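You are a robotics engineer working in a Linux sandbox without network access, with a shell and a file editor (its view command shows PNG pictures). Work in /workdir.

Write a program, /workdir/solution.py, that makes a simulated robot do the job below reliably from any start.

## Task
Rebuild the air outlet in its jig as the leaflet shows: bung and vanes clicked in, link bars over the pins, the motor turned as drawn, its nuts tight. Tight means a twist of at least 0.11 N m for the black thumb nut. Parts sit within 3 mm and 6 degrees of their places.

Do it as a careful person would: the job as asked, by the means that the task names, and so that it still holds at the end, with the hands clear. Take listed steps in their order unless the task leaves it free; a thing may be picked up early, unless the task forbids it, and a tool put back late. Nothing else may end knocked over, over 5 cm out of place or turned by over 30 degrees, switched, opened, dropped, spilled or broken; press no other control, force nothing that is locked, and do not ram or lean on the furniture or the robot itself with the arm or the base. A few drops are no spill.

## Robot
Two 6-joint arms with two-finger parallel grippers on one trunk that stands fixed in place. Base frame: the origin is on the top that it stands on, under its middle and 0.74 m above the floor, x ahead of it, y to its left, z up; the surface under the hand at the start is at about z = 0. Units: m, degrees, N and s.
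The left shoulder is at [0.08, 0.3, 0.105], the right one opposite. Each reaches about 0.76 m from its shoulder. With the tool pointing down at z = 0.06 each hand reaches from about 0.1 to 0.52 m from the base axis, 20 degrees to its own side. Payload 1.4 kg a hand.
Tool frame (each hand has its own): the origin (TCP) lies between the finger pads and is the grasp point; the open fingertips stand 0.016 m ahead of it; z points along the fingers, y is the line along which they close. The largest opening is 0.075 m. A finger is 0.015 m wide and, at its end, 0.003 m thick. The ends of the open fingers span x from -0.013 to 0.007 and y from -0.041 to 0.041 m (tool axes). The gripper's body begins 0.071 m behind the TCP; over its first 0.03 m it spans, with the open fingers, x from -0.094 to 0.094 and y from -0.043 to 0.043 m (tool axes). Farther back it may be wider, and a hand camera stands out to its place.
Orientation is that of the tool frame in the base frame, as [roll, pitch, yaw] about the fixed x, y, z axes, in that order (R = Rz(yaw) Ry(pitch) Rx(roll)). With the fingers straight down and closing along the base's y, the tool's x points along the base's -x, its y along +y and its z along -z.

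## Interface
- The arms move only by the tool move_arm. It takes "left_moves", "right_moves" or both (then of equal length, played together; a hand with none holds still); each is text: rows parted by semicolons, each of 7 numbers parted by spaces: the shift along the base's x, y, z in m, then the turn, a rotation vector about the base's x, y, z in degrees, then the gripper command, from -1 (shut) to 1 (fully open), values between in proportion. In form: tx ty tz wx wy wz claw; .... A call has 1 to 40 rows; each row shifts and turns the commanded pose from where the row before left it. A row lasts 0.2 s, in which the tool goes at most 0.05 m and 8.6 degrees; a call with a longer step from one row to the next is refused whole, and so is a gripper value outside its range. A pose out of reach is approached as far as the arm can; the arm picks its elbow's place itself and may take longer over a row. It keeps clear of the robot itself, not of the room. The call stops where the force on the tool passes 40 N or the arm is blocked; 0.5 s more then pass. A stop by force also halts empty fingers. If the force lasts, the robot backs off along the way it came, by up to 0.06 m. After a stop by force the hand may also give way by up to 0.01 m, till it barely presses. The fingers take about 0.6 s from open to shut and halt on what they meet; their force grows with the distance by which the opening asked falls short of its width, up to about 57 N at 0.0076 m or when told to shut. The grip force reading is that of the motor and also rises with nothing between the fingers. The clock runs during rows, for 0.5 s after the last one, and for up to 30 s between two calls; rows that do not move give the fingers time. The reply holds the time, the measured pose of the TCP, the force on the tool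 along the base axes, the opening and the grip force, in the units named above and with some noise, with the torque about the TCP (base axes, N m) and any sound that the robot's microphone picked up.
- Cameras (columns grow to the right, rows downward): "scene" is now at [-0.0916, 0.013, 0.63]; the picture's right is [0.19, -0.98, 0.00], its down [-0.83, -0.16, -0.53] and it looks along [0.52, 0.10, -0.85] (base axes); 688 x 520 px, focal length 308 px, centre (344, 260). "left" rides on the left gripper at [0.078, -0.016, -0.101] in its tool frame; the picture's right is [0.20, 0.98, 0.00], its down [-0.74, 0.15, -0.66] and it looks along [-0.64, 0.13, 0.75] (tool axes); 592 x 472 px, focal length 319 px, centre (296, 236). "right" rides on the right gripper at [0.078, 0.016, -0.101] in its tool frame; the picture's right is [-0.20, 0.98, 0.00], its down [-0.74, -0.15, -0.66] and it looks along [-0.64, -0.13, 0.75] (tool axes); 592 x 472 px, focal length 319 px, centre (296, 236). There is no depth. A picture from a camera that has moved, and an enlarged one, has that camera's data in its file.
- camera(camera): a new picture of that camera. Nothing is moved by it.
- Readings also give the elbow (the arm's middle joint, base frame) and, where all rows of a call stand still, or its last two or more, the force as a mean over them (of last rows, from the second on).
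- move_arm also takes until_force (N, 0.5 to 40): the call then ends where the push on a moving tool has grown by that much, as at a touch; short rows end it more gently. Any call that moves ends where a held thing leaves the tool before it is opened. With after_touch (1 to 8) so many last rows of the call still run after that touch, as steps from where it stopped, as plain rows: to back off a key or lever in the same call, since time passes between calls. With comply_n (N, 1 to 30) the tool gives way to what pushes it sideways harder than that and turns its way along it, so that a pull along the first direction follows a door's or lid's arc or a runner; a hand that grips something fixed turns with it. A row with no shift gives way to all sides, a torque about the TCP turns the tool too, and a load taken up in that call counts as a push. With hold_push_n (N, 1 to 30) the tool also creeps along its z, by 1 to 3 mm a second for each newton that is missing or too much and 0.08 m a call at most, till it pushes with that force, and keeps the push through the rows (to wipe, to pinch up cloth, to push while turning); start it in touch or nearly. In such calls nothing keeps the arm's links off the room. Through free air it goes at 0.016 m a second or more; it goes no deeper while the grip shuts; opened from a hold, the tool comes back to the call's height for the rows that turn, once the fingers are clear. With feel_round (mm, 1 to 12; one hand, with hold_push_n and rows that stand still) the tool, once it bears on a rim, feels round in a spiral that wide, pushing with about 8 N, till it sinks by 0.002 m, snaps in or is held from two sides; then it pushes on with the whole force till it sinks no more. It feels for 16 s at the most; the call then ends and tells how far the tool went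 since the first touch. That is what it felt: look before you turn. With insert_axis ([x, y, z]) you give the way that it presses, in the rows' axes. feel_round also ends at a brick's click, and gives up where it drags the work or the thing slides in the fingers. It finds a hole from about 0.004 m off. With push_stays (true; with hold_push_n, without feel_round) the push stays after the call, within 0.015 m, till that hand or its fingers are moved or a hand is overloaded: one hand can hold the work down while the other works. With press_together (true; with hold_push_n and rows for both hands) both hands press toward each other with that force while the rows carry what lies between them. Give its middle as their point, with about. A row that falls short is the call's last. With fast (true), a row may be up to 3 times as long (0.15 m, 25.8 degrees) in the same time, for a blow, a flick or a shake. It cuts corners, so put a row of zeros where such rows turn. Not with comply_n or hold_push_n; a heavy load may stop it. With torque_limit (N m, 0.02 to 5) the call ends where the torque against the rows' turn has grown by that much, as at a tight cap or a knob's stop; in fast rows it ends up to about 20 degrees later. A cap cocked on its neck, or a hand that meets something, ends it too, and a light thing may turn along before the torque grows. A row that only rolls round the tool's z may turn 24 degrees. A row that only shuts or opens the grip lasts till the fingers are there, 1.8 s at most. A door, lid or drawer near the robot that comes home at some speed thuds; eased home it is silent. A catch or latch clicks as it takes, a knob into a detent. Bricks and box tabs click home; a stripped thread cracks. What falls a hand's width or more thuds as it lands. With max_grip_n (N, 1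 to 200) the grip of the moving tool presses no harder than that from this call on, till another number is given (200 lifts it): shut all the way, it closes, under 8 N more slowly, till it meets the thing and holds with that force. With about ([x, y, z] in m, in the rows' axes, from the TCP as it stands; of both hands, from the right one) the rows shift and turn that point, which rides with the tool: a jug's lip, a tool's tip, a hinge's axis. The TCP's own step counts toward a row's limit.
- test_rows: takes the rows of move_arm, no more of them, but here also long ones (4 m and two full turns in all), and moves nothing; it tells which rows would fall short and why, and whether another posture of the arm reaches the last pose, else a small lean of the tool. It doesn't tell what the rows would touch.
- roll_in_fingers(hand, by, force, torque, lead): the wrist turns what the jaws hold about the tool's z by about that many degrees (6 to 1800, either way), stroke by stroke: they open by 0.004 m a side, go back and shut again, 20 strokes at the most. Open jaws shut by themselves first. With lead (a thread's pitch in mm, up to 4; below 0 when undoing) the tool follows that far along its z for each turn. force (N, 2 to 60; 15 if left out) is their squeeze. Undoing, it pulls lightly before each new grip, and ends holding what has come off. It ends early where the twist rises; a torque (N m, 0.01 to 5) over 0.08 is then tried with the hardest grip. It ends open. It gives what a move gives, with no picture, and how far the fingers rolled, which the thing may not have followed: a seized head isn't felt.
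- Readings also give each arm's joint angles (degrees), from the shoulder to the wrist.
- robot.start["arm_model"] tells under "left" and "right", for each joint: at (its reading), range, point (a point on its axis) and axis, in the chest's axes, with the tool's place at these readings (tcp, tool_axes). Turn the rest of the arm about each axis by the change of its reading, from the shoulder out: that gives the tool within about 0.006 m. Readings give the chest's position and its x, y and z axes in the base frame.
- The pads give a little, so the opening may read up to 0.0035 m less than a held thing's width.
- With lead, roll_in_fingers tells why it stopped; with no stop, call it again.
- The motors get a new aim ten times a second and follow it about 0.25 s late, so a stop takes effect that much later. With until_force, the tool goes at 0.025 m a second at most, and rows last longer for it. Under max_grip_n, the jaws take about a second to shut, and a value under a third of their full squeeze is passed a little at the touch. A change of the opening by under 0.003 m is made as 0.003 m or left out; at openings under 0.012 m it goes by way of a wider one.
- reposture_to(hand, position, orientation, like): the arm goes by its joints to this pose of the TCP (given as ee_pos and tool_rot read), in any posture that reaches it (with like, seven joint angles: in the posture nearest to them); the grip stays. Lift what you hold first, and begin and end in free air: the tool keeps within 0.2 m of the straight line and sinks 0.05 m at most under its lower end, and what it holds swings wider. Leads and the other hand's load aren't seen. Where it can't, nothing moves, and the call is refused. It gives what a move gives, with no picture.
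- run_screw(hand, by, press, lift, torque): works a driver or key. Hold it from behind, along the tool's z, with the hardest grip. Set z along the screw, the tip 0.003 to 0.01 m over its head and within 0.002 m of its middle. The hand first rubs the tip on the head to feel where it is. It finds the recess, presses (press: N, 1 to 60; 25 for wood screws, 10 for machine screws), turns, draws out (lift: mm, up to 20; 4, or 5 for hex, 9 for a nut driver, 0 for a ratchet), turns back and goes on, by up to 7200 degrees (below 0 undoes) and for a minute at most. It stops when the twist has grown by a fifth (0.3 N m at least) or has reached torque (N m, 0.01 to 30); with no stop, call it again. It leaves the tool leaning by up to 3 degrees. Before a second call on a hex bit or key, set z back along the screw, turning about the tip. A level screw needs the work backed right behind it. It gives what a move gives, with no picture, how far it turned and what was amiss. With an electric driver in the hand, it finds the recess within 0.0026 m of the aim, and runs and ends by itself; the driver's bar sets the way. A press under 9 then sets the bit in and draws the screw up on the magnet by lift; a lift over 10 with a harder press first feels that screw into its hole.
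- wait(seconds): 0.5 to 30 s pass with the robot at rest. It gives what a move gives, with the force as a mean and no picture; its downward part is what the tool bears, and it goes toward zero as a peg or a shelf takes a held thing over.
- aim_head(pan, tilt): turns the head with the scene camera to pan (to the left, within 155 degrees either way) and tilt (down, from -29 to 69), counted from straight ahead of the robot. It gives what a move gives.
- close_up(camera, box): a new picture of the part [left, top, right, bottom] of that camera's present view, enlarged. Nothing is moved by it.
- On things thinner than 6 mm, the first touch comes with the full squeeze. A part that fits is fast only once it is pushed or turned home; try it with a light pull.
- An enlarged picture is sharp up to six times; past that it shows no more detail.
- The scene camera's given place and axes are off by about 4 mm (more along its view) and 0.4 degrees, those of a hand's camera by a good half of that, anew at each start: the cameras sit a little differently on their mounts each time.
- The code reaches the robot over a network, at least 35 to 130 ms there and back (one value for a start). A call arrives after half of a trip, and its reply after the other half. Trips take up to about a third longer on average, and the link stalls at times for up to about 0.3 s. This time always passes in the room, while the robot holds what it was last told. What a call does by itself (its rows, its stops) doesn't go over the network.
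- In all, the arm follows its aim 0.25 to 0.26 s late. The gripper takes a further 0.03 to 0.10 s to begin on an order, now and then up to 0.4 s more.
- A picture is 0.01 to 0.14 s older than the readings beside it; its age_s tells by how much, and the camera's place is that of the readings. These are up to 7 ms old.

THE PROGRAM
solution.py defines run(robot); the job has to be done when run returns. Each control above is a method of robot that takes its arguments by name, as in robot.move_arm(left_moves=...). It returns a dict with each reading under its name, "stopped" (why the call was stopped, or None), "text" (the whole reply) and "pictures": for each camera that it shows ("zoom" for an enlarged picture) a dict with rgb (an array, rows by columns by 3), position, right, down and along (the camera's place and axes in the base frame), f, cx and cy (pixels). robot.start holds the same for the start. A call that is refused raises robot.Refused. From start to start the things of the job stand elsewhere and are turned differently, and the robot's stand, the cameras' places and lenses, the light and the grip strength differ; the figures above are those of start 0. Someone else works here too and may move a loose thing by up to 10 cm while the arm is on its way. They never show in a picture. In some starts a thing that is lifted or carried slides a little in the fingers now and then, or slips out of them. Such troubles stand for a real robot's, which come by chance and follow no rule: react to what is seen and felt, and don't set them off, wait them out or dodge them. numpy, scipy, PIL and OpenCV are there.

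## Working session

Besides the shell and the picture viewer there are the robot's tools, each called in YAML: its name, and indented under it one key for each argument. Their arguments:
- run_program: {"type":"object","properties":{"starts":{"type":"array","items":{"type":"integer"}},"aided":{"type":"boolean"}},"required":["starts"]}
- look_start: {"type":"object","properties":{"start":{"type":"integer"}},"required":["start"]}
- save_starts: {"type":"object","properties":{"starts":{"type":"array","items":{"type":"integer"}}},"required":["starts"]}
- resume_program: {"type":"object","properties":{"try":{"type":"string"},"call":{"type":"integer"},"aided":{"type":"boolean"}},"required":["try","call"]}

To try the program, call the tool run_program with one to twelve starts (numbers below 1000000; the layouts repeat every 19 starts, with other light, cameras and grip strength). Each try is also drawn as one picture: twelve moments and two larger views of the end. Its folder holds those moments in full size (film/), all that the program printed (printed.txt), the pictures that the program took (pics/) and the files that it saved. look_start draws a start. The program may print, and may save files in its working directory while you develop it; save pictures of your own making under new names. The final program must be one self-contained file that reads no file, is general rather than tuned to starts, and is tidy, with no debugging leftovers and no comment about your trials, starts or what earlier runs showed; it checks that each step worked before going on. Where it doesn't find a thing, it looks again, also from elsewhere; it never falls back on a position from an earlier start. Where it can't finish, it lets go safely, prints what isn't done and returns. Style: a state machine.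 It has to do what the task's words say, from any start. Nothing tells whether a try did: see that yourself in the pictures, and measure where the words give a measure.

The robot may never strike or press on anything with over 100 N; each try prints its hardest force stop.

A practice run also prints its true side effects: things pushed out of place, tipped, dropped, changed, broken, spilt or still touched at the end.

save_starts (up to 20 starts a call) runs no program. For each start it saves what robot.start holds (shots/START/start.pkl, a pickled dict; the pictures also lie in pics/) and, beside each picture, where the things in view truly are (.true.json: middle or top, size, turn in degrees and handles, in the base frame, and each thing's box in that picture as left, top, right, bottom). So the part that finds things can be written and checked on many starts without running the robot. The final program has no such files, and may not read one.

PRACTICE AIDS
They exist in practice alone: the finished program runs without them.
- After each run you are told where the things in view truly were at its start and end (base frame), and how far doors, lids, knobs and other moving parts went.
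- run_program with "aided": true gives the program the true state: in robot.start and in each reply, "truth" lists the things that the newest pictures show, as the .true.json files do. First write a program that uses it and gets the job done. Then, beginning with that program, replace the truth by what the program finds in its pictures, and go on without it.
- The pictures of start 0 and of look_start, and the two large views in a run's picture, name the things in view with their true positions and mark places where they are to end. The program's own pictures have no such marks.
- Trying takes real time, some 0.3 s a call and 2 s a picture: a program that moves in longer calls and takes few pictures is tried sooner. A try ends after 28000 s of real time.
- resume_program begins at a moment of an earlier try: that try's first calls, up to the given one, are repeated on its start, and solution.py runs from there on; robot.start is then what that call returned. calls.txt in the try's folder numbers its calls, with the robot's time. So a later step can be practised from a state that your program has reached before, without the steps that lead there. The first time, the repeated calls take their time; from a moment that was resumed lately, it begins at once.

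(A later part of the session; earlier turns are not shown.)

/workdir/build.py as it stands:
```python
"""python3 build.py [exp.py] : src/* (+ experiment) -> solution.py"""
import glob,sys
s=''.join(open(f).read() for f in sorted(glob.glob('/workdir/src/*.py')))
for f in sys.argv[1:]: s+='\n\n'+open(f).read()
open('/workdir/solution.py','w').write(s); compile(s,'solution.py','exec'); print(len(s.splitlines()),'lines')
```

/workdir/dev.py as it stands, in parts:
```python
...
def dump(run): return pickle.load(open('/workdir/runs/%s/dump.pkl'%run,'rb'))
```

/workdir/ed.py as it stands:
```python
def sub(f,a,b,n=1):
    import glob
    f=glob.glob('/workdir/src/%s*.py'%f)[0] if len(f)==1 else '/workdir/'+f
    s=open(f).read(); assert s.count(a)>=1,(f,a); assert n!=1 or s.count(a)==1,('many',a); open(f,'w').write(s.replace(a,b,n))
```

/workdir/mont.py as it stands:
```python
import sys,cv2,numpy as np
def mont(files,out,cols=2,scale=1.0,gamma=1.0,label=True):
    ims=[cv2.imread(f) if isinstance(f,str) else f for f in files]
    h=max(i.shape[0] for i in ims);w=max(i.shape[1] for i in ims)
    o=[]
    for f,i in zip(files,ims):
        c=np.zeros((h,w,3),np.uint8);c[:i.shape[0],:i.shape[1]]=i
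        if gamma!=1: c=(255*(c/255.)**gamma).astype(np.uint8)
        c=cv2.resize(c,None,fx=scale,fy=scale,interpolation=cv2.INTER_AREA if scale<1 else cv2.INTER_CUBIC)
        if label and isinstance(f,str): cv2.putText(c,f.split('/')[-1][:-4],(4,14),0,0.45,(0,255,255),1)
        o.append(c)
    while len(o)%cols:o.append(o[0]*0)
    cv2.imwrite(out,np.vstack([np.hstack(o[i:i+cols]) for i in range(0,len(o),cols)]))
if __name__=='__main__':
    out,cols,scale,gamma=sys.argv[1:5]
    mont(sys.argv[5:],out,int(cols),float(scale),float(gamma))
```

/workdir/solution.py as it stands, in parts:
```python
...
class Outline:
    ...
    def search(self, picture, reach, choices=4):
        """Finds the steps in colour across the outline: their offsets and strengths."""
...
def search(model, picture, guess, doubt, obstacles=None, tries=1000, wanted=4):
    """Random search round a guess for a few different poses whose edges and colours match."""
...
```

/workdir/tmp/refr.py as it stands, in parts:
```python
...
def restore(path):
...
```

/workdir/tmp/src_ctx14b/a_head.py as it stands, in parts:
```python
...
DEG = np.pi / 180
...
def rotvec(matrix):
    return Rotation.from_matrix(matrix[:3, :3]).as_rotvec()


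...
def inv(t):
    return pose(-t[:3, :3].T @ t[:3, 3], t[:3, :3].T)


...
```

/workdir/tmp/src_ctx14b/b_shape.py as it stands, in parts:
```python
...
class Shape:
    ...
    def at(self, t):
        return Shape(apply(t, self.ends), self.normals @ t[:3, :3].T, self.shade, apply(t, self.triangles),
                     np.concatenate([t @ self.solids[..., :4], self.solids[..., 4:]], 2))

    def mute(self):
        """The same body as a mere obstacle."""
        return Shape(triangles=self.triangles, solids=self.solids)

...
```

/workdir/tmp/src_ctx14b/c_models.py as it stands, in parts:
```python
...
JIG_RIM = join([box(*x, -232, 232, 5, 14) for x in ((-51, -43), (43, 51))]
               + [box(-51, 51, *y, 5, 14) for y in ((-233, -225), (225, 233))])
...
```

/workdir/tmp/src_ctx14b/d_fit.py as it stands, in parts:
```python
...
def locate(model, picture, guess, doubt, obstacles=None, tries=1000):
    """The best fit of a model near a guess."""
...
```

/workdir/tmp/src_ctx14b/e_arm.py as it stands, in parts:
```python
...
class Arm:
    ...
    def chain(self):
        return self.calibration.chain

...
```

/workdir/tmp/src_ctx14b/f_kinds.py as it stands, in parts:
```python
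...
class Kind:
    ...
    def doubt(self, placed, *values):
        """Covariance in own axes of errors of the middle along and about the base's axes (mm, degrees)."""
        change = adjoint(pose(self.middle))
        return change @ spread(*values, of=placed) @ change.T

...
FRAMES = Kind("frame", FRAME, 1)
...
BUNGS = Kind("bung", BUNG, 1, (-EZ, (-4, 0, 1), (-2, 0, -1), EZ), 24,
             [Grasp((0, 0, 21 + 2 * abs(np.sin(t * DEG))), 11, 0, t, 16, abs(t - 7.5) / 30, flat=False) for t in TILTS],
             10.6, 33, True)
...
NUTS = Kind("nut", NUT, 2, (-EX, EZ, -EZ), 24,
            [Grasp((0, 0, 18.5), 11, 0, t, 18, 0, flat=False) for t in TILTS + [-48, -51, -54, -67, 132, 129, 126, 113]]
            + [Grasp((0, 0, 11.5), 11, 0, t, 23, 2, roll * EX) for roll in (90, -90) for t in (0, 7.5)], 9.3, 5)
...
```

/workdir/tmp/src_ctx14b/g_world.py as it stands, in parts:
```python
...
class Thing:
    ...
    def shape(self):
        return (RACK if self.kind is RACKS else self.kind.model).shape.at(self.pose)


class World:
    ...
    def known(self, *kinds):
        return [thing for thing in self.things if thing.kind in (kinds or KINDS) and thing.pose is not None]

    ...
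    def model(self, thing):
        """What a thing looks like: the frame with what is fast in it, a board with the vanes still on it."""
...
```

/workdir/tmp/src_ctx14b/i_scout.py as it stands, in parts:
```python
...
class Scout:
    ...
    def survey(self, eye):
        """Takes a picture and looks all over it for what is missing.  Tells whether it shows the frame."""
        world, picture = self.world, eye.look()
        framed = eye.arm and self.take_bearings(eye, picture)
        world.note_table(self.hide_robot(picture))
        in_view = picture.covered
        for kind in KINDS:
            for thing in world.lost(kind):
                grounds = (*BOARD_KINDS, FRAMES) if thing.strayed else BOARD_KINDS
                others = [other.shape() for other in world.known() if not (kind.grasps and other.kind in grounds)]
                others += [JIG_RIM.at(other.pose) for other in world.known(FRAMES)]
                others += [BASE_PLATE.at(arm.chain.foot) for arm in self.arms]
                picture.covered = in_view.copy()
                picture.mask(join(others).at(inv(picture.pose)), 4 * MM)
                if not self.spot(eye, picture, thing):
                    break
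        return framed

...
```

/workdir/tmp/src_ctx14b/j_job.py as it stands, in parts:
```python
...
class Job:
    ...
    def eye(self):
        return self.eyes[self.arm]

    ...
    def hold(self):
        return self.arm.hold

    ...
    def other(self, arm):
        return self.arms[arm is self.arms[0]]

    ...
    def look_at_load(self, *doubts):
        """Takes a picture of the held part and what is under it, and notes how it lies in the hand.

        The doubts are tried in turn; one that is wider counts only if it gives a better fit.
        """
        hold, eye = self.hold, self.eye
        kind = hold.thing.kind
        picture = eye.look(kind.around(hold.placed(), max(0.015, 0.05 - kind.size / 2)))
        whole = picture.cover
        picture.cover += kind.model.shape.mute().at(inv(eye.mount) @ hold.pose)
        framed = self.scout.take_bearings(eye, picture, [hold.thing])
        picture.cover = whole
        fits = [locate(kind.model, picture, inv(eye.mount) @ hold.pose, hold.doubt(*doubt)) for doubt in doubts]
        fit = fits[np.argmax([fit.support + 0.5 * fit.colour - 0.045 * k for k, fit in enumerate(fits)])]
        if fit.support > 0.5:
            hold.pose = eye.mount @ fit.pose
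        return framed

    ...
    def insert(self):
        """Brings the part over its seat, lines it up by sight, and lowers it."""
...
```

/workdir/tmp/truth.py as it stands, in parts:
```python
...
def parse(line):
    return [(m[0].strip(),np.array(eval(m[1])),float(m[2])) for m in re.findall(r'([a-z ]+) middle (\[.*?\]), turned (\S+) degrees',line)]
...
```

```bash
cd /workdir && cat exp/dbg.py | cut -c1-260
```

```text
# ---- development hooks (never part of the final program)
import pickle,time,sys
np.set_printoptions(precision=1,suppress=True,linewidth=200)
LOGF=open('log.txt','w'); T0=time.time(); DUMP=[]; NOTE=[0]; JOB=[None]; SAVE=[True]
def L(*a):
    j=JOB[0]; print('%4d'%CALLS[0],*a,file=LOGF,flush=True)
def six(T): return as_six(T)*np.r_[[1000]*3,[1/DEG]*3]
def note(tag,pic,*items):
    im=np.ascontiguousarray((255*(pic.rgb[:,:,::-1]/255.)**.6).astype(np.uint8))
    for sh,T in items:
        o=Outline(sh,T,pic,step=4,most=3000)
        for p,b in zip(np.round(o.pixels).astype(int),o.border): im[p[1],p[0]]=(0,0,255) if b else (0,255,255)
    NOTE[0]+=1; cv2.putText(im,'%d c%d %s'%(NOTE[0],CALLS[0],tag),(4,14),0,.5,(0,255,255),1); cv2.imwrite('n%03d.jpg'%NOTE[0],im,[1,88]); return 'n%03d'%NOTE[0]
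CALLS=[0]; LIMIT=[2700]; SKIP=[True]; SNAP=[None]
class Cut(Exception): pass
class Counted:
    def __init__(s,r): s.r=r; s.start=r.start; s.Refused=r.Refused
    def __getattr__(s,n):
        def f(**k):
            if time.time()-T0>LIMIT[0] or CALLS[0]>1800: raise Cut()
            r=getattr(s.r,n)(**k); CALLS[0]+=1
            if r.get('heard') or r.get('stopped'): L('   !!',r.get('heard'),r.get('stopped'))
            return r
        return f
_look=Eye.look
def look(s,*a,**k):
    p=_look(s,*a,**k); p.call=CALLS[0]; p.eye=s; return p
Eye.look=look
_locate=locate
def locate(model,picture,guess,doubt,obstacles=None,tries=1000):
    f=_locate(model,picture,guess,doubt,obstacles,tries); who=sys._getframe(1).f_code.co_name
    LAST.append((model,picture,guess,f)); return f
LAST=[]; STATE=[None]
_fit=Scout.fit
def fit(s,picture,thing,guesses,doubts,expected):
    LAST.clear(); r=_fit(s,picture,thing,guesses,doubts,expected); m,p,g,f=max(LAST,key=lambda x:x[3].merit); T=p.pose@f.pose
    L('   fit',thing.kind.name,'OK' if r is not None else 'NO','sup %.2f n%d col %.2f sh %.2f'%(f.support,f.count,f.colour,f.share),'at',apply(T,thing.kind.middle)*1000,'yaw %.0f up %.2f'%(yaw_of(T)/DEG,T[2,2]),'moved',six(inv(g)@f.pose),note(thing.kind.name,p
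    DUMP.append(dict(what='fit',call=p.call,eye=p.eye.name,cast=p.eye.cast,pose=p.pose,kind=thing.kind.name,T=T,sup=f.support,n=f.count,col=f.colour,share=f.share,strayed=thing.strayed,state=STATE[0],holders=[v.holder for v in s.world.things if v.board is thin
Scout.fit=fit
_fitf=fit_frame; LASTF=[None]
def fit_frame(*a):
    LASTF[0]=_fitf(*a); return LASTF[0]
_ff=Eye.find_frame
def ff(s,picture,model,frame,obstacles=None):
    t=s.arm.tool(); ok=_ff(s,picture,model,frame,obstacles); f=LASTF[0]; u=s.arm.tool()
    L('   frame',ok,'%.2f n%d m%.2f'%(f.support,f.count,f.merit),'tcp moved',(u[:3,3]-t[:3,3])*1000,rotvec(u@inv(t))/DEG,note('frame',picture,(model.shape,f.pose)) if not ok or f.support<.85 else ''); return ok
Eye.find_frame=ff
_nt=World.note_table
def nt(s,p):
    _nt(s,p); DUMP.append(dict(what='survey',call=p.call,eye=p.eye.name,cast=p.eye.cast,pose=p.pose,covered=np.packbits(p.covered))); L('  survey',p.eye.name,p.pose[:3,3]*1000,'walls',np.array(s.walls())*1000,'lost',[t.kind.name for t in s.lost()])
World.note_table=nt
_lal=Job.look_at_load
def lal(s,*d):
    h=s.hold; H=h.pose; LAST.clear(); r=_lal(s,*d); fs=[x for x in LAST if x[0] is h.thing.kind.model]; p=fs[0][1]
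    L('   held',' '.join('%.2f/%.2f'%(x[3].support,x[3].colour) for x in fs),'shift',(h.placed()[:3,3]-(h.arm.tool()@H)[:3,3])*1000,rotvec(inv(H)@h.pose)/DEG,note('held',p,(fs[0][0].shape,inv(s.eye.mount)@h.pose)))
    DUMP.append(dict(what='held',call=p.call,eye=p.eye.name,cast=p.eye.cast,pose=p.pose,kind=h.thing.kind.name,H0=H,H=h.pose,mount=s.eye.mount,gap=h.arm.gap,pads=h.grasp.pads,grasp=h.grasp.pose)); return r
Job.look_at_load=lal
def where(j):
    a=j.arm; r=a.reply; o='F%s gap %.1f'%(np.array(r[a.side+'_ft_force']),a.gap*1000)
    if j.hold and j.move: d=j.hold.placed()@inv(j.move.put); o='off %s %s '%((j.hold.placed()[:3,3]-j.move.put[:3,3])*1000,rotvec(d)/DEG)+o
    return o
for _n in ('steer','press'):
    def _w(f,n):
        def g(s,goal,*a,**k):
            f(s,goal,*a,**k); t=s.tool(); L('     ',n,('%.0f'%np.linalg.norm(a[0])) if n=='press' else (t[:3,3]-goal[:3,3])*1000,where(JOB[0]))
        return g
    setattr(Arm,_n,_w(getattr(Arm,_n),_n))
_follow=Arm.follow
def follow(s,path,rest=2,free=True,**k):
    q0=s.q.copy(); b=s.true_angles(); lag=s.lag.copy(); a0=s.motors.solve(s.aim)[0]
    _follow(s,path,rest,free,**k); DUMP.append(dict(what='follow',call=CALLS[0],side=s.side,q0=q0,begin=b,path=np.array(path),lag=lag,a0=a0,aim=s.motors.solve(s.aim)[0],q=s.q.copy(),true=s.true_angles(),free=free,state=STATE[0],F=s.reply[s.side+'_ft_force']))
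Arm.follow=follow
_swing=Job.swing
def swing(s,a,b,*r,**k):
    try: _swing(s,a,b,*r,**k)
    finally:
        t=s.arm.tool(); L('      swing %.0f>%.0f'%(a,b),'at %.0f'%(wrap(yaw_of(t)-yaw_of(s.nut_tools(0)))/DEG),'M',s.arm.torque*100,'off',(t-s.nut_tools(0))[:3,3]*1000,where(s))
Job.swing=swing
import io,zlib,base64,copy
class Pk(pickle.Pickler):
    def persistent_id(s,o):
        if isinstance(o,Counted): return ('robot',)
        if isinstance(o,Kind): return ('kind',o.name)
        if isinstance(o,Picture): return ('pic',o.f,o.centre,o.size,o.pose,o.covered)
        if isinstance(o,dict) and 'arm_model' in o: return ('start',o['arm_model'])
        if isinstance(o,dict) and 'pictures' in o: return ('reply',{k:v for k,v in o.items() if k!='pictures'})
        if isinstance(o,type) and globals().get(o.__name__) is o: return ('class',o.__name__)
def snapshot(j):
    b=io.BytesIO(); Pk(b,2).dump(j); open('snap%04d.z'%CALLS[0],'wb').write(zlib.compress(b.getvalue()))
def restore(data,robot):
    class Un(pickle.Unpickler):
        def persistent_load(s,p):
            if p[0]=='robot': return robot
            if p[0]=='kind': return next(k for k in KINDS if k.name==p[1])
            if p[0]=='class': return globals()[p[1]]
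            if p[0]=='start': return dict(arm_model=p[1])
            if p[0]=='reply': return p[1]
            o=Picture.__new__(Picture); o.f,o.centre,o.size,o.pose,o.covered=p[1:]; return o
    return Un(io.BytesIO(zlib.decompress(base64.b64decode(data)))).load()
_finish=Job.finish
def finish(s):
    if SKIP[0] and not s.step.done and s.world.frame is not None:
        print('SKIPPED',s.step.name); L('SKIPPED',s.step.name); s.let_go(); s.step.done=True; s.step.effort=s.step.setbacks=0; return State.CHOOSE
    return _finish(s)
Job.finish=finish
for _s in State:
    if _s is State.DONE: continue
    def _w(f,n):
        def g(s):
            JOB[0]=s; STATE[0]=n; L(s.step.name,n,'t%.0f real%.0f'%(s.arm.reply['time_s'],time.time()-T0),s.arm.side,where(s))
            if n=='choose':
                try: snapshot(s)
                except Exception as e: L('no snapshot',repr(e))
            try: r=f(s)
            except Exception as e: L('  SETBACK',repr(e)); raise
            if n=='plan' and r in (State.PICK,State.INSERT,State.SET_DOWN,State.HAND_OVER):
                m=s.move; L('  move',m.arm.side,'final' if m.final else 'meet' if m.taker else 'relay','w%.0f'%(m.grasp.width*1000),'cost %.1f'%m.cost,'to',m.put[:3,3]*1000,'lean %.0f>%.0f'%tuple(np.arccos(np.clip(-(T@m.grasp.pose)[2,2],-1,1))/DEG for T in (s.
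            if n=='survey':
                for t in s.world.things:
                    if not t.board: L('WORLD',t.kind.name,None if t.pose is None else (t.middle*1000,round(yaw_of(t.pose)/DEG)))
                l=s.world.known(LEAFLETS)
                if l: cv2.imwrite('leaf.png',s.scene.look(apply(l[0].pose@LEAN,np.array([(0,210,0),(130,210,0),(0,0,0),(130,0,0)])*MM),6).rgb[:,:,::-1])
            return r
        return g
    setattr(Job,_s.name.lower(),_w(getattr(Job,_s.name.lower()),_s.name.lower()))
def run(robot):
    r=Counted(robot)
    try:
        if SNAP[0]:
            CALLS[0]=SNAP[0][0]; j=restore(SNAP[0][1],r); j.survey=lambda: State.CHOOSE
        else: j=Job(r)
        j.run()
    except Cut: print('CUT OFF in',j.step.name)
    finally: pickle.dump(DUMP,open('dump.pkl','wb'))
    print('calls',CALLS[0],'real %.0f'%(time.time()-T0))
```

```bash
cd /workdir && cat > tmp/c70c.py <<'E'
import sys; sys.path.insert(0,'/workdir/tmp'); sys.argv=['x']
from refr import *
np.set_printoptions(precision=1,suppress=True,linewidth=200)
run='036_start70'
for d in dump(run):
    if d['what']=='follow' and (518<d['call']<545 or 630<d['call']<646):
        print(d['call'],d['state'],d['side'],'q0',d['q0']/DEG,'q',d['q']/DEG,'aim',d['aim']/DEG,'true',d['true']/DEG,d['F'])
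import glob
j=restore(sorted(glob.glob('runs/%s/snap*.z'%run))[-1]); a=j.arms[1]; print(a.motors.range.T/DEG, a.chain.range.T/DEG, a.lag.T/DEG, a.calibration.x[12:24]/DEG)
E
python3 tmp/c70c.py; grep -n -B6 -A3 "blocked" runs/031_start51/log.txt | cut -c1-200 | head -50
```

```text
519 pick right q0 [-10.    0.5 122.2  47.4  91.7  70.2] q [-10.   -0.3 118.6  51.9  91.5  70.1] aim [-10.2  -1.8 117.3  53.2  91.6  70. ] true [-10.8  -1.3 119.4  61.7  89.2  68.8] [0.1, 0.7, -3.2]
520 set_down right q0 [-10.   -0.3 118.6  51.9  91.5  70.1] q [-90.7   2.4 120.8  48.6  93.4  90.8] aim [-91.2   3.2 121.4  49.7  92.7  89.9] true [-91.5   1.2 121.4  58.6  90.8  89.3] [0.8, 1.3, 0.6]
522 set_down right q0 [-90.7   2.8 120.4  48.7  93.4  90.7] q [-92.2   4.4 123.7  43.6  89.5  89.1] aim [-92.4   5.4 125.2  41.2  88.4  88.4] true [-93.    3.2 124.3  53.6  87.2  87.8] [-1.3, -0.7, 7.8]
527 release right q0 [-92.3   2.5 118.7  51.9  89.4  88.9] q [-92.4   2.2 119.3  51.9  89.4  88.7] aim [-92.3   1.1 120.1  52.1  89.4  88.9] true [-93.2   1.2 119.9  61.7  87.1  87.4] [0.0, -3.0, 0.9]
529 pick right q0 [-92.4   2.2 119.3  51.9  89.4  88.7] q [-101.4    5.3  116.7   58.6   53.8 -103.3] aim [-101.9    6.1  117.6   57.5   52.5 -104. ] true [-102.2    4.1  117.3   68.5   51.5 -104.6] [1.0, -0.6, 1.5]
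532 pick right q0 [-101.4    5.4  116.7   58.7   53.7 -103.3] q [-101.2    5.   115.3   59.8   53.3 -101.5] aim [-101.4    3.8  114.    61.    51.9 -100.6] true [-102.2    3.9  116.    69.5   51.  -103. ] [-0.2, -0.6, -2.5]
535 pick right q0 [-101.3    5.   115.3   59.8   53.3 -101.5] q [-99.    6.1 120.9  51.4  52.7 -99.3] aim [-98.5   7.  121.7  50.3  51.7 -98.7] true [-100.2    4.9  121.5   61.3   50.5 -100.8] [-0.2, 0.3, 1.2]
537 pick right q0 [-99.    6.2 120.9  51.5  52.7 -99.3] q [-97.9   6.6 123.2  47.5  52.6 -97.8] aim [-97.1   7.3 124.1  46.2  53.1 -96.7] true [-99.1   5.4 123.7  57.4  50.4 -99.3] [-1.7, 0.1, 1.8]
542 insert right q0 [-97.9   5.  119.9  52.2  52.5 -97.7] q [-34.6  -4.7 142.9  38.6  41.2  83.9] aim [-34.3  -3.9 143.7  37.6  40.7  84.6] true [-35.8  -6.  143.4  48.5  38.9  82.4] [-1.3, -0.8, 1.0]
544 insert right q0 [-34.9  -4.2 142.5  39.1  41.1  83.3] q [-34.6  -5.1 143.7  36.   42.4  84.3] aim [-34.1  -5.5 144.7  34.8  43.5  85.1] true [-35.6  -6.1 144.3  45.9  39.6  83.1] [-0.4, -1.9, 0.5]
631 set_down right q0 [82.9 28.8 83.8 56.4 92.5 -5.5] q [83.2 33.2 83.3 55.3 93.5 -5.7] aim [83.7 34.6 82.4 54.1 94.7 -5.6] true [82.1 32.2 83.9 65.2 90.9 -7. ] [0.3, -4.5, 0.3]
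634 release right q0 [83.1 33.4 83.6 54.6 93.2 -5.7] q [83.2 32.7 78.5 60.1 93.5 -5.8] aim [83.3 31.  77.1 61.5 93.3 -5.5] true [82.1 31.8 79.1 69.9 90.9 -7.1] [-0.1, 0.7, -2.8]
635 pick right q0 [83.2 32.7 78.5 60.1 93.5 -5.8] q [ 79.3  -6.4 127.4  12.7  86.6  -7.4] aim [ 78.8  -7.8 128.5  11.4  85.7  -6.5] true [ 78.6  -7.3 127.9  23.   84.3  -8.7] [-0.5, 2.5, 0.1]
638 pick right q0 [ 79.4  -6.7 127.7  12.6  86.6  -7.2] q [ 79.4  -2.1 131.7   4.7  86.2  -7.9] aim [ 79.4  -1.1 132.4   3.6  85.4  -8.9] true [ 78.6  -3.1 132.2  14.9  83.9  -9.2] [0.1, 0.4, 2.2]
640 pick right q0 [ 79.6  -2.3 132.    4.6  86.3  -7.7] q [ 80.4   0.5 131.4   1.8  86.9  -7.4] aim [ 80.9   1.4 130.6   0.7  88.1  -6.6] true [ 79.3  -0.5 132.   12.   84.3  -8.9] [0.2, -2.7, -0.5]
645 insert right q0 [ 80.5  -1.9 129.1   6.3  87.1  -7.3] q [-48.5  -5.4 148.9  52.7  41.4  62. ] aim [-49.1  -5.  149.4  52.9  40.1  62.8] true [-49.2  -6.7 149.4  62.4  39.2  60.5] [0.8, 0.9, 1.4]
[[-148.  -88.    2.  -88.    2. -118.]
 [ 173.  118.  175.   88.  178.  118.]] [[-148.   -88.     3.   -78.3    2.  -118. ]
 [ 172.2  116.7  175.    88.   175.5  116.6]] [[0.  0.  0.  0.  0.  0. ]
 [0.5 1.1 0.9 0.9 1.2 1. ]] [-0.8 -1.3  1.   9.7 -2.5 -1.4  0.4 -1.   1.  -2.  -1.   0.1]
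85-  67       press 13 off [-0.9  0.3 -1.5] [ 0.3  0.1 -0.1] F[ 1.   2.5 16. ] gap 14.6
86-  68       press 17 off [-1.7  0.1 -1.9] [ 0.3  0.3 -0. ] F[ 0.   0.4 18.8] gap 14.6
87-  69    !! snap None
88-  69       press 21 off [-2.6  0.  -3.7] [ 0.3  0.6 -0.1] F[-0.7 -1.7 21. ] gap 14.6
89-  70       press 0 off [ 0.3  0.5 -0. ] [ 0.4 -0.2 -0.1] F[-0.6 -0.3  1.9] gap 14.6
90-  70 drain bung release t123 real176 right off [ 0.3  0.5 -0. ] [ 0.4 -0.2 -0.1] F[-0.6 -0.3  1.9] gap 14.6
91:  72    !! None stopped in row 7 (right hand): the arm was blocked; the commanded pose is now the measured one
92-  74       steer [-0.9 -1.8  1.4] F[-3.3 -5.9 -1.4] gap 33.5
93-  74 drain bung plan t129 real181 right F[-3.3 -5.9 -1.4] gap 33.5
94-  74 drain bung check t129 real181 right F[-3.3 -5.9 -1.4] gap 33.5
--
841- 722    frame False 0.00 n0 tcp moved [0. 0. 0.] [0. 0. 0.] n172
842- 722   survey right [ 245.5 -119.6  233.8] walls [ 840. -740.  520.] lost ['nut']
843- 724    frame False 0.00 n0 tcp moved [0. 0. 0.] [0. 0. 0.] n173
844- 724   survey right [ 298.7 -417.3  273.9] walls [ 840. -740.  520.] lost ['nut']
845- 726    frame True 0.92 n258 tcp moved [-2.9  2.3  1.6] [1.  0.8 0.1] 
846- 726   survey right [  98.2 -253.5  272.3] walls [ 840. -740.  520.] lost ['nut']
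847: 727    !! None stopped in row 40 (right hand): the arm was blocked; the commanded pose is now the measured one
848: 728   SETBACK Stopped('stopped in row 40 (right hand): the arm was blocked; the commanded pose is now the measured one')
849- 728 nut 2 recover t1714 real1795 right F[-0.1  0.6 -0.5] gap 36.5
850- 728 nut 2 choose t1714 real1795 right F[-0.1  0.6 -0.5] gap 36.5
851- 728 nut 2 plan t1714 real1795 right F[-0.1  0.6 -0.5] gap 36.5
```

```bash
cd /workdir && python3 - <<'E'
from ed import sub
sub('i','''others += [JIG_RIM.at(other.pose) for other in world.known(FRAMES)]''','''others += [JIG_RIM.at(other.pose) for other in world.known(FRAMES) if kind not in (BUNGS, NUTS)]''')
sub('j','''        The doubts are tried in turn; one that is wider counts only if it gives a better fit.
''','''        The doubts are tried in turn; a wider one, or a fit that turns the part far, has to match better to count.
''')
sub('j','''        picture.cover += kind.model.shape.mute().at(inv(eye.mount) @ hold.pose)
''','''        guess = inv(eye.mount) @ hold.pose
        picture.cover += kind.model.shape.mute().at(guess)
''')
sub('j','''        fits = [locate(kind.model, picture, inv(eye.mount) @ hold.pose, hold.doubt(*doubt)) for doubt in doubts]
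        fit = fits[np.argmax([fit.support + 0.5 * fit.colour - 0.045 * k for k, fit in enumerate(fits)])]
''','''        fits = [locate(kind.model, picture, guess, hold.doubt(*doubt)) for doubt in doubts]
        for k, fit in enumerate(fits):
            turned = np.linalg.norm(rotvec(inv(guess) @ fit.pose)) / DEG
            fit.merit = fit.support + 0.5 * fit.colour - 0.045 * k - 0.008 * max(turned - 4, 0)
        fit = max(fits, key=lambda fit: fit.merit)
''')
E
ls runs/*_start{29,48,67,53,54,55,56,72,73,74,75}/leaf.png 2>/dev/null; cat src/a_head.py
```

```text
runs/023_start29/leaf.png
runs/031_start48/leaf.png
runs/031_start53/leaf.png
runs/031_start54/leaf.png
runs/031_start55/leaf.png
runs/031_start56/leaf.png
runs/033_start67/leaf.png
runs/035_start29/leaf.png
runs/036_start72/leaf.png
runs/036_start73/leaf.png
runs/036_start74/leaf.png
runs/036_start75/leaf.png
"""Rebuilds the air conditioner outlet in its jig: bung, vanes, link bars, motor, nuts.

Parts are found in the pictures by fitting the outlines of small 3-D models.  The hand
cameras see the held part and the outlet frame together, and the arms are steered by
the difference between the two, with their joint friction made up for.  Units: m, rad.
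"""
from contextlib import suppress
from enum import Enum, auto
from itertools import product

import cv2
import numpy as np
from scipy import ndimage
from scipy.linalg import block_diag
from scipy.sparse.csgraph import dijkstra
from scipy.spatial import ConvexHull
from scipy.spatial.transform import Rotation

MM = 1e-3
DEG = np.pi / 180
EX, EY, EZ = np.eye(3)
OPEN = 75 * MM
RANDOM = np.random.default_rng(0)


# ---------------------------------------------------------------------------- poses

def rot(vector):
    """Rotation matrix of a rotation vector."""
    return cv2.Rodrigues(np.array(vector, float))[0]


def rotvec(matrix):
    return Rotation.from_matrix(matrix[:3, :3]).as_rotvec()


def square(matrix):
    """The rotation nearest to a matrix of rounded numbers."""
    return Rotation.from_matrix(np.array(matrix, float)).as_matrix()


def unit(v):
    v = np.asarray(v, float)
    return v / (np.linalg.norm(v, axis=-1, keepdims=True) + 1e-12)


def wrap(angle):
    return (angle + np.pi) % (2 * np.pi) - np.pi


def pose(position=(0, 0, 0), rotation=None):
    t = np.eye(4)
    t[:3, 3] = position
    if rotation is not None:
        t[:3, :3] = rotation
    return t


def shift(x=0.0, y=0.0, z=0.0):
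    return pose((x, y, z))


def turn(axis, angle):
    return pose(rotation=rot(np.asarray(axis) * angle))


def flat_pose(x, y, z, yaw):
    """The pose, or poses, of a thing that is only turned about the vertical."""
    x, y, z, yaw = np.broadcast_arrays(x, y, z, yaw)
    c, s, o = np.cos(yaw), np.sin(yaw), np.zeros(x.shape)
    return np.stack([c, -s, o, x, s, c, o, y, o, o, o + 1, z, o, o, o, o + 1], -1).reshape(x.shape + (4, 4))


def yaw_of(t):
    return np.arctan2(t[1, 0], t[0, 0])


def inv(t):
    return pose(-t[:3, :3].T @ t[:3, 3], t[:3, :3].T)


def apply(t, points):
    return np.asarray(points, float) @ t[:3, :3].T + t[:3, 3]


def offset(six):
    """Pose of a shift and a rotation vector."""
    return pose(six[:3], rot(six[3:]))


def as_six(t):
    return np.r_[t[:3, 3], rotvec(t)]


def close_to(a, b, distance, angle):
    """Whether two poses differ by less than a distance along each axis and an angle."""
    return np.all(np.abs(a[:3, 3] - b[:3, 3]) < distance) and np.linalg.norm(rotvec(inv(a) @ b)) < angle


def adjoint(t):
    """Turns a small shift and turn, given in the axes t, into the same motion in those t stands in."""
    r = t[:3, :3]
    return np.block([[r, np.cross(t[:3, 3], r.T).T], [0 * r, r]])


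def spread(*values, of=None):
    """Covariance of three errors in mm and three in degrees.

    They are along and about a thing's own axes or, given its pose, the axes it stands in.
    """
    axes = np.kron(np.eye(2), np.eye(3) if of is None else of[:3, :3])
    return axes.T @ np.diag(np.square(np.multiply(values, [MM, MM, MM, DEG, DEG, DEG]))) @ axes
```

```bash
cd /workdir && cat src/h_plan.py
```

```text
# ------------------------------------------------------------------------- planning

def spacing(middles, radii, others, other_radii):
    """The narrowest gap between two sets of balls."""
    squares = (np.sum(middles ** 2, -1)[..., None] + np.sum(others ** 2, -1)[..., None, :]
               - 2 * middles @ others.swapaxes(-1, -2))
    return (np.sqrt(np.abs(squares)) - radii[:, None] - other_radii).min((-1, -2))


class Space:
    """The room that one arm has among the things, the walls and the rest of the robot."""

    MARGIN, FLOOR = 0.018, 0.06
    NO_LOAD = np.zeros((0, 4))
    SIGHT = unit((-78, 0, 101))
    # Among an arm's balls: those of its foot and upper arm, those of its hand, those that the robot
    # itself guards, and how much slimmer it takes the links, the gripper, the camera and the fingers.
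    TRUNK, HAND, GUARDED = slice(7), slice(15, None), np.r_[7:28, 28:88:5]
    SLIMMER = np.repeat([12, 0, 25, 3], [15, 9, 4, 60]) * MM

    def __init__(self, world, arm, other, posture, without=(), caution=1.0):
        self.arm, self.chain, self.caution = arm, arm.chain, caution
        far, right, left = world.walls()
        middles, radii = other.chain.balls(posture, other.gap)
        balls = np.r_[np.c_[middles, radii][radii > 0.012], [(*other.chain.tool(posture)[:3, 3], 0.05)],
                      MAST_BALLS + (0, 0, 0, 0.008)]
        self.solids = join([world.shapes(without), solid((far + 0.02, -2, 0), (2, 2, 2)),
                            solid((-2, -2, 0), (2, right, 2)), solid((-2, left, 0), (2, 2, 2))]
                           + [BASE_PLATE.at(a.chain.foot) for a in (arm, other)]
                           + [solid(ball[:3] - ball[3], ball[:3] + ball[3], ball[3]) for ball in balls])

    def clearance(self, q, gap, load=NO_LOAD, floor=0.0):
        """How far postures keep from everything; the farther from the fingertips, the more is allowed for."""
        middles, radii = self.chain.balls(q, gap, load)
        own = spacing(middles[..., self.HAND, :], radii[self.HAND], middles[..., self.TRUNK, :], radii[self.TRUNK])
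        middles, radii = middles[..., 3:, :], radii[3:]
        radii = radii + max(self.caution, -0.2) * np.minimum(0.35 * radii, 6 * MM) - 0.5 * MM
        return np.min([self.solids.distance(middles, radii).min(-1), (middles[..., 2] - radii).min(-1) - floor,
                       own, self.leeway(q)], 0)

    def leeway(self, q):
        """How far postures keep from where the robot, going by its readings, would turn the arm aside."""
        middles, radii = self.arm.motors.balls(q - self.arm.calibration.error(q, 0), OPEN / 2)
        outer = middles[..., self.GUARDED, :], (radii - self.SLIMMER)[self.GUARDED]
        guard = spacing(*outer, GUARD_BALLS[:, :3], GUARD_BALLS[:, 3])
        own = spacing(outer[0][..., 4:, :], outer[1][4:], middles[..., self.TRUNK, :], radii[self.TRUNK] + 0.016)
        return np.minimum(guard, own) - 0.003 - 0.011 * self.caution

    def rate(self, tools, grasps, rise):
        """The cost of some grasps at tool poses, to be left backward when empty and upward when loaded.

        Postures like those in which the arm has just had a mishap cost more.
        """
        stages = np.array([tools, tools @ shift(z=-0.03), shift(z=rise) @ tools, standoff(tools)])
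        q, room = self.chain.solve(stages)
        room = room.min(0)
        ok = room > 3 * DEG
        cost = np.full(ok.shape, np.inf)
        openings, widths = (np.broadcast_to(x, ok.shape)[ok] for x in zip(*((g.opening, g.width) for g in grasps)))
        clear = np.full(ok.sum(), 0.03)
        for stage, gap in ((0, openings), (0, widths), (1, openings), (2, widths)):
            left = clear > 0
            clear[left] = np.minimum(clear[left], self.clearance(q[stage][ok][left], gap[left]))
        reach = np.linalg.norm(tools[ok][:, :2, 3] - self.chain.points[0, :2], axis=1)
        slant = np.arccos(-tools[ok][:, 2, :3] @ self.SIGHT)
        room = np.minimum(room[ok], self.arm.motors.solve(stages[:, ok])[1].min(0))
        excess = np.array([1 - clear / (4 * MM), 1 - room / (15 * DEG), 7 * (reach - 0.35), slant / (15 * DEG) - 4])
        cost[ok] = np.where(clear > 0, np.maximum(0, excess).sum(0), np.inf)
        for posture in self.arm.mishaps:
            cost += 2 * np.exp(-np.sum((q[0] - posture) ** 2, -1) / (25 * DEG) ** 2)
        return cost

    def viewpoints(self):
        """Postures, clear of everything, from which to look round."""
        x, y, _ = self.chain.points[0]
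        q, room = self.chain.solve(np.array([
            hand((x + reach * np.cos(bearing), y + reach * np.sin(bearing), height), bearing + yaw * DEG, tilt * DEG)
            for bearing in np.arange(-90, 91, 15) * DEG for reach in (0.16, 0.24, 0.32, 0.42)
            for height, tilt in ((0.125, -5), (0.15, 8), (0.21, 24)) for yaw in (-80, -40, 0, 40, 80)]))
        q = q[room > 5 * DEG]
        return q[self.clearance(q, OPEN, floor=self.FLOOR) > self.MARGIN + 0.005]

    def raised(self, q):
        """Postures over a given one, the higher ones tipped up as far as need be."""
        tool, jacobian = self.chain.jacobian(q)
        goals = [[pose(tool[:3, 3] + (0, 0, up), rot(-tip * DEG * jacobian[3:, 1]) @ tool[:3, :3])
                  for tip in (0, 8, 16, 25, 35, 50)] for up in (0.025, 0.05, 0.08, 0.11, 0.15)]
        found, room = self.chain.solve(np.array(goals))
        return [row[ok][0] for row, ok in zip(found, room > 4 * DEG) if ok.any()]

    def route(self, goal, gap, load):
        """Postures through which the arm gets to a goal, well clear of everything, or None."""
        floor = self.FLOOR
        ends = np.array([self.arm.true_angles(), goal])
        tips = self.chain.tool(ends)[:, :3, 3]
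        draws = ends[0] + RANDOM.choice([0, 0.5, 1], (150, 1)) * (ends[1] - ends[0])
        draws += RANDOM.normal((0, -12, 0, -5, 0, 0), (12, 12, 15, 12, 8, 15), draws.shape) * DEG
        draws = np.clip(draws, *(self.chain.range + (0.1, -0.1)).T)
        draws = draws[(draws[:, 2] > 35 * DEG) & (self.clearance(draws, gap, load, floor) > self.MARGIN)]
        nodes = np.array([*ends, *self.raised(ends[0]), *self.raised(ends[1]), *draws[:50]])
        lengths = np.linalg.norm((nodes[:, None] - nodes) * (1, 1.2, 1, 0.6, 0.5, 0.3), axis=2) + 0.05

        def free(a, b, share):
            qs = np.linspace(a, b, int(np.abs(b - a).max() / (2 * DEG)) + 3)
            away = np.linalg.norm(self.chain.tool(qs)[:, None, :3, 3] - tips, axis=2)
            for height, start, slope in ((floor, above, 0.6), (-1, beside, 0.3)):
                need = np.minimum(self.MARGIN, (start - 2 * MM + slope * away).min(1))
                if np.any(self.clearance(qs, gap, load, height) < np.where(need > 0, share * need, need)):
                    return False
            return True

        above, beside = self.clearance(ends, gap, load, floor), self.clearance(ends, gap, load, -1)
        for share in (1, 0.3):
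            graph, known = lengths.copy(), set()
            for _ in range(250):
                before = dijkstra(graph, indices=1, return_predecessors=True)[1]
                if before[0] < 0:
                    break
                way = [0]
                while way[-1] != 1:
                    way.append(before[way[-1]])
                for a, b in zip(way, way[1:]):
                    if (a, b) not in known and not free(nodes[a], nodes[b], share):
                        graph[a, b] = graph[b, a] = 0
                        break
                    known.add((a, b))
                else:
                    return nodes[way]
        return None


def standoff(tools):
    """From where a part is first looked at before it is taken."""
    return shift(z=0.022) @ tools @ shift(z=-0.025)


class Move:
    """One carry: which arm takes a part how, and where it puts it or which other arm takes it how."""

    def __init__(self, arm, grasp, taken, put, final, taker, cost):
        self.arm, self.grasp, self.taken, self.put = arm, grasp, taken, put
        self.final, self.taker, self.cost = final, taker, cost


def plan_move(world, spaces, thing, seat, hold=None):
    """The first carry of the cheapest way to bring a part to its seat, or None.

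    Where no grasp suits both places, the part is set down on the way, once or more.
    A fallen vane can't be stood on the table, so it goes from hand to hand in the air.
    A part in the hand goes on as it is held.
    """
    kind = thing.kind
    groups = [(space, kind.grasps, np.array([grasp.pose for grasp in kind.grasps])) for space in spaces]
    groups += [(space, [hold.grasp], inv(hold.pose)[None]) for space in spaces if hold and space.arm is hold.arm]
    ways = [(space.arm, grasp) for space, grasps, _ in groups for grasp in grasps]
    own = np.array([grasp.cost / 2 for _, grasp in ways])

    def rate(places, rise):
        """For each place and way: the cost, and the turn of the part that gives it."""
        costs = np.concatenate([space.rate(places[:, None, None] @ kind.symmetries[:, None] @ tools, grasps, rise)
                                for space, grasps, tools in groups], 2)
        return costs.min(1) + own, costs.argmin(1)

    (start,), (start_turn,) = rate(thing.pose[None], 0.02)
    if hold:
        start = np.r_[np.full(len(ways) - 1, np.inf), 0]
    places, ahead, meetings = seat[None], np.zeros(1), {}
    costs, turns = rate(places, kind.entry + 0.012)
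    if kind is VANES and np.isfinite(start).any() and (start + costs[0] + own).min() > 8:
        seating = costs[0, :2 * len(kind.grasps)].reshape(2, -1).copy()
        held = np.concatenate([tools for *_, tools in groups])
        for giver, taker, taking in zip(spaces, spaces[::-1], seating[::-1]):
            mine = [way for way, (arm, grasp) in enumerate(ways)
                    if arm is giver.arm and (np.isfinite(start[way]) or not grasp.flat)]
            for k, cost, *meeting in hand_overs(giver, [ways[way][1] for way in mine], held[mine], taker, taking):
                if cost < costs[0, mine[k]] + own[mine[k]]:
                    costs[0, mine[k]], meetings[mine[k]] = cost, meeting
    if np.isfinite(start).any() and (start + costs[0]).min() > 3.5:
        spots, spot_costs = relay_places(world, thing)
        for batch in spots:
            more = rate(batch, 0.02)
            places, costs, turns = np.r_[places, batch], np.r_[costs, more[0]], np.r_[turns, more[1]]
        spot_costs = np.r_[0, spot_costs] + 2.5
        ahead = np.r_[ahead, spot_costs[1:] + (50 if hold else np.inf)]
        for _ in range(3):
            holding = (costs + ahead[:, None]).min(0)
            holding[2 * len(kind.grasps):] = np.inf
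            ahead[1:] = np.minimum(ahead, spot_costs + (costs + holding).min(1))[1:]
    total = start + costs + ahead[:, None]
    place, way = np.unravel_index(total.argmin(), total.shape)
    if not np.isfinite(total.min()):
        return None
    put, taker = places[place] @ kind.symmetries[turns[place, way]], None
    if place == 0 and way in meetings:
        put, taker = meetings[way]
    return Move(*ways[way], kind.symmetries[start_turn[way]], put, place == 0 and not taker, taker, total.min())


MEETING_POINTS = (0.23, 0, 0.17), (0.3, 0.05, 0.16), (0.3, -0.05, 0.16)


def hand_overs(giver, grasps, tools, taker, seating):
    """Yields, for some ways of holding a vane, the cost and pose of the best place in the air for the other hand
    to take it, and how that hand does.  seating is what each of its grasps costs at the seat.
    """
    turns = [axes for axes in Rotation.random(4000, random_state=0).as_matrix() if axes[2, 2] > 0.2]
    places = np.array([pose(MEETING_POINTS[k % 3], axes) for k, axes in enumerate(turns)]) @ pose(-VANES.middle)
    openings = np.array([grasp.opening for grasp in grasps])
    middles, radii = map(np.array, zip(*map(hand_balls, tools, openings)))
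    pairings = np.array([cost + crowding(spacing(middles, radii[0], *hand_balls(grasp.pose, grasp.opening)))
                         for cost, grasp in zip(seating, VANES.grasps)])
    chosen = np.where(np.isfinite(pairings.min(0)), pairings.argmin(0), -1)
    for k in set(chosen) - {-1}:
        grasp, ways = VANES.grasps[k], np.flatnonzero(chosen == k)
        taking = taker.rate(places @ grasp.pose, [grasp], 0) + seating[k]
        best = np.argsort(taking)[:200]
        costs = giver.rate(places[best, None] @ tools[ways], [grasps[way] for way in ways], 0) + taking[best, None]
        place, way = np.nonzero(np.isfinite(costs))
        hands = [space.chain.balls(space.chain.solve(places[best[place]] @ held)[0], gap) for space, held, gap in (
            (giver, tools[ways[way]], openings[ways[way]]), (taker, grasp.pose, grasp.opening))]
        costs[place, way] += crowding(spacing(*hands[0], *hands[1]))
        for way, column in zip(ways, costs.T):
            yield way, column.min(), places[best[column.argmin()]], (taker.arm, grasp)


def crowding(room):
    """What it costs for two hands to come so near each other."""
    return np.where(room > 6 * MM, np.maximum(0, 4 - room / (5 * MM)), np.inf)


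def relay_places(world, thing):
    """Poses in which a part may be set down on bare table, spot by spot, and their costs."""
    kind = thing.kind
    points, room = world.free_spots(thing)
    merit = np.minimum(room, 0.1) - 0.15 * np.abs(np.hypot(points[:, 0] - 0.06, abs(points[:, 1]) - 0.3) - 0.28)
    merit -= 0.1 * np.abs(points[:, 1])
    others = world.shapes([thing])
    batches, costs = [], []
    while len(points) and len(batches) < 8:
        best = merit.argmax()
        yaws = np.arange(0, 360, 30) * DEG
        found = [(flat_pose(*points[best], yaw) @ rest, 0.7 * k - 10 * merit[best] + 1)
                 for k, rest in enumerate(kind.rests)
                 for yaw in (yaws[:-(-12 // len(kind.symmetries))] if abs(rest[2, 2]) > 0.99 else yaws)]
        found = [(t, cost) for t, cost in found if others.distance(apply(t, kind.dots)).min() > 0.02]
        if found:
            batches.append(np.array([t for t, _ in found]))
            costs += [cost for _, cost in found]
        keep = np.linalg.norm(points - points[best], axis=1) > 0.09
        points, merit = points[keep], merit[keep]
    return batches, np.array(costs)
```

```bash
cd /workdir && python3 mont.py tmp/m.png 3 0.8 0.8 runs/035_start29/leaf.png runs/036_start72/leaf.png runs/036_start73/leaf.png runs/036_start74/leaf.png runs/036_start75/leaf.png runs/036_start76/leaf.png && python3 build.py && python3 dry.py 3 2>&1 | tail -5; python3 build.py; awk 'length>120' solution.py | wc -l; wc -l solution.py; python3 -m pyflakes solution.py 2>&1 | head
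```

```text
2425 lines
The outlet is rebuilt.
3: | bu l(398,-52 l14)>(302,208 l14) c1.2 vl10 c0.3 vl10 c0.3 vl10 c0.5 vl14 c0.6 vr14 c0.9 vr10 c0.5 vr10 c0.3 vr10 c0.3 | li l(256,415 l4)>(335,117 l4) c0.2 | li l(213,387 l14)>(335,-48 l14) c1.2 | mo r(460,-384 l7)>(318,-174 l7) c2.4 | nu l(153,-191 l42)>(336,-173 l48) c4.9 | nu r(504,-266 l14)>(160,-39 l0) c6.9 | nu r(148,-46 l35)>(282,-170 l54) c1.5 t19 sim492 calls 259
2425 lines
0
2425 solution.py
python3.13: No module named pyflakes
```

View /workdir/tmp/m.png

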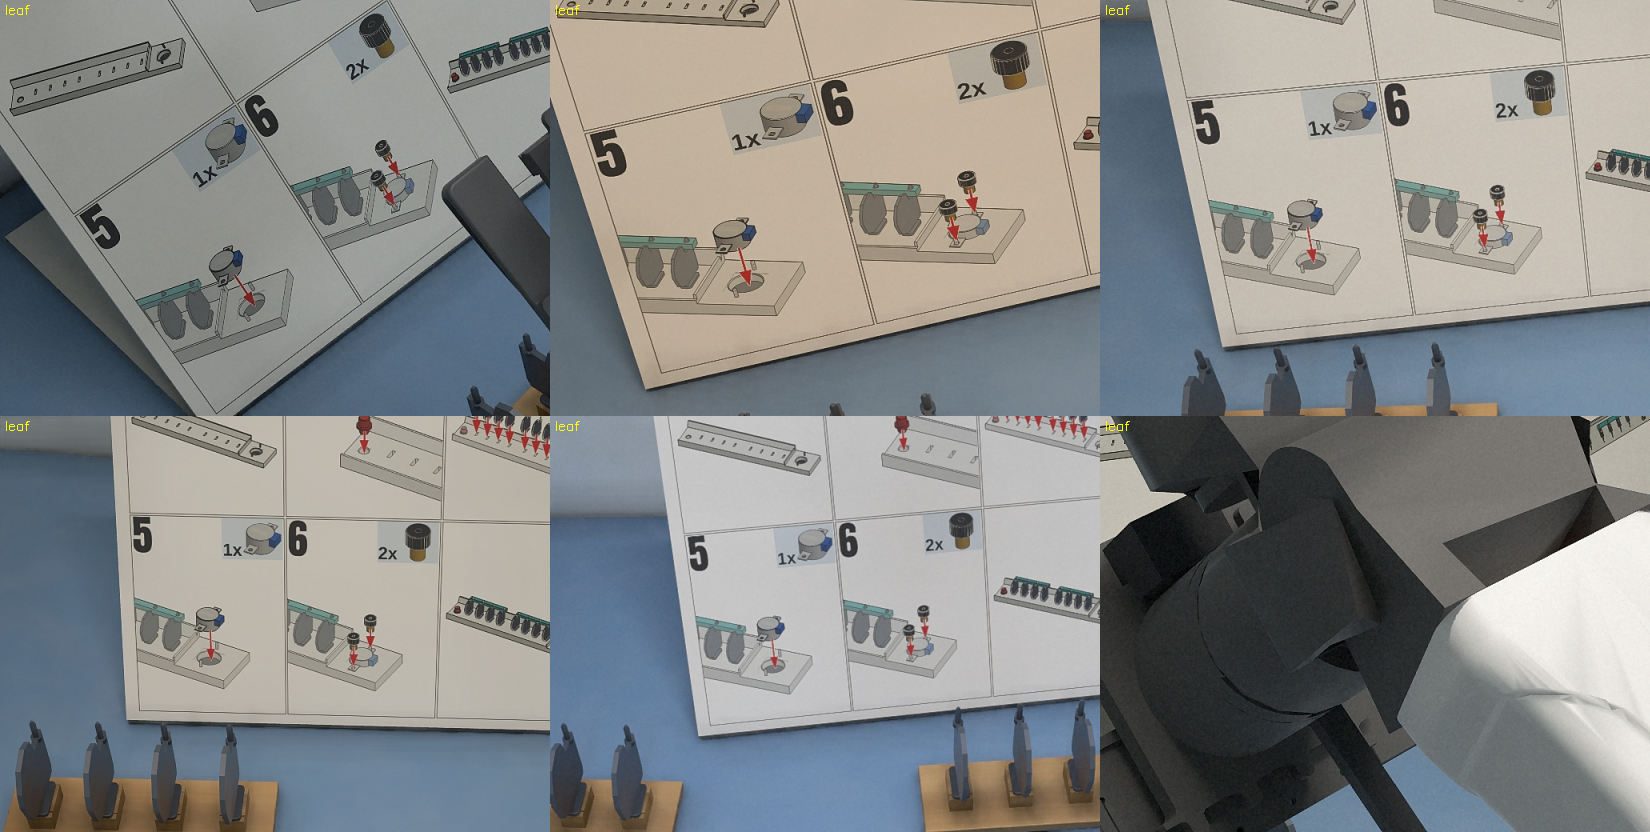

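```bash
cd /workdir && python3 - <<'E'
import ast,re,collections
src=open('solution.py').read(); t=ast.parse(src)
words=collections.Counter(re.findall(r'[A-Za-z_]\w*',src))
names=set()
for n in ast.walk(t):
    if isinstance(n,(ast.FunctionDef,ast.ClassDef)): names.add(n.name)
    if isinstance(n,ast.Name) and isinstance(n.ctx,ast.Store): names.add(n.id)
    if isinstance(n,ast.Attribute) and isinstance(n.ctx,ast.Store): names.add(n.attr)
    if isinstance(n,ast.alias): names.add((n.asname or n.name).split('.')[0])
print('once:',[x for x in names if words[x]<2])
# unused locals / args
for f in ast.walk(t):
    if isinstance(f,ast.FunctionDef):
        st={n.id for n in ast.walk(f) if isinstance(n,ast.Name) and isinstance(n.ctx,ast.Store)}|{a.arg for a in f.args.args}
        ld={n.id for n in ast.walk(f) if isinstance(n,ast.Name) and isinstance(n.ctx,ast.Load)}|{n.target.id for n in ast.walk(f) if isinstance(n,ast.AugAssign) and isinstance(n.target,ast.Name)}
        u=st-ld-{'_','self'}
        if u: print(f.name,u)
print([l for l in src.split('\n') if re.search(r'\b(open\(|truth|pickle|trial|run ?0|start ?\d|debug|TODO)',l,re.I)])
E
grep -n "print(" solution.py; cat src/b_shape.py | head -60; cp -r src tmp/src_ctx15a
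```

```text
once: ['check_nut', 'pick', 'wind', 'reach_nut', '__add__', 'choose', 'finish', 'insert', 'feel', 'hand_over', 'plan', 'set_down', 'release']
[]
1961:                print("%s, %s: %s" % (self.step.name, state.name.lower(), trouble))
2174:        print("%s: it is not where it was" % self.step.name)
2288:            print("%s: no click was heard" % self.step.name)
2314:                print("%s: it clicked in, but the pictures do not bear that out" % step.name)
2418:                print("the %s arm is not parked: %s" % (arm.side, trouble))
2420:        print("Not done: " + ", ".join(left) if left else "The outlet is rebuilt.")

# --------------------------------------------------------------------------- shapes

class Shape:
    """Edges to look for in a picture, triangles that hide them, and solids to keep clear of.

    Each edge has two ends, the normals of its two faces, and a shade: 0 on a body,
    1 round a patch on a face, 2 round a hole, which is known to be darker.
    Each solid is a box: its pose, then its half sizes and the radius of its upright edges.
    """

    def __init__(self, ends=(), normals=(), shade=(), triangles=(), solids=()):
        self.ends = np.reshape(ends, (-1, 2, 3))
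        self.normals = np.reshape(normals, (-1, 2, 3))
        self.shade = np.reshape(shade, -1)
        self.triangles = np.reshape(triangles, (-1, 3, 3))
        self.solids = np.reshape(solids, (-1, 4, 5))

    def __add__(self, other):
        return join([self, other])

    def at(self, t):
        return Shape(apply(t, self.ends), self.normals @ t[:3, :3].T, self.shade, apply(t, self.triangles),
                     np.concatenate([t @ self.solids[..., :4], self.solids[..., 4:]], 2))

    def mute(self):
        """The same body as a mere obstacle."""
        return Shape(triangles=self.triangles, solids=self.solids)

    def lines(self):
        return Shape(self.ends, self.normals, self.shade)

    def only(self, test):
        """Keeps the edges whose middle (x, y, z in mm) passes the test."""
        keep = test(*(self.ends.mean(1) / MM).T)
        return Shape(self.ends[keep], self.normals[keep], self.shade[keep], self.triangles, self.solids)

    def distance(self, points, radii=0.0, most=0.03):
        """How far balls keep from the solids; any distance beyond the most counts as that."""
        flat = points.reshape(-1, 3)
        radii = np.broadcast_to(radii, points.shape[:-1]).ravel()
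        low, high = (flat.T + k * (radii + most) for k in (-1, 1))
        out = np.full(len(flat), most)
        for solid in self.solids:
            axes, middle, half, round_ = solid[:3, :3], solid[:3, 3], solid[:3, 4], solid[3, 4]
            near = np.flatnonzero(low[2] < middle[2] + np.abs(axes[2]) @ half)
            for k, extent in enumerate(np.abs(axes[:2]) @ half):
                near = near[(low[k, near] < middle[k] + extent) & (high[k, near] > middle[k] - extent)]
            x, y, z = (np.abs((flat[near] - middle) @ axes) - half + (round_, round_, 0)).T
            out[near] = np.minimum(out[near], beyond(beyond(x, y) - round_, z) - radii[near])
        return out.reshape(points.shape[:-1])


def beyond(a, b):
    """Signed distance from a square corner, given those from its two sides."""
    return np.hypot(np.maximum(a, 0), np.maximum(b, 0)) + np.minimum(np.maximum(a, b), 0)


def join(shapes):
    return Shape(*(np.concatenate(part) for part in zip(*(vars(s).values() for s in [Shape(), *shapes]))))
```

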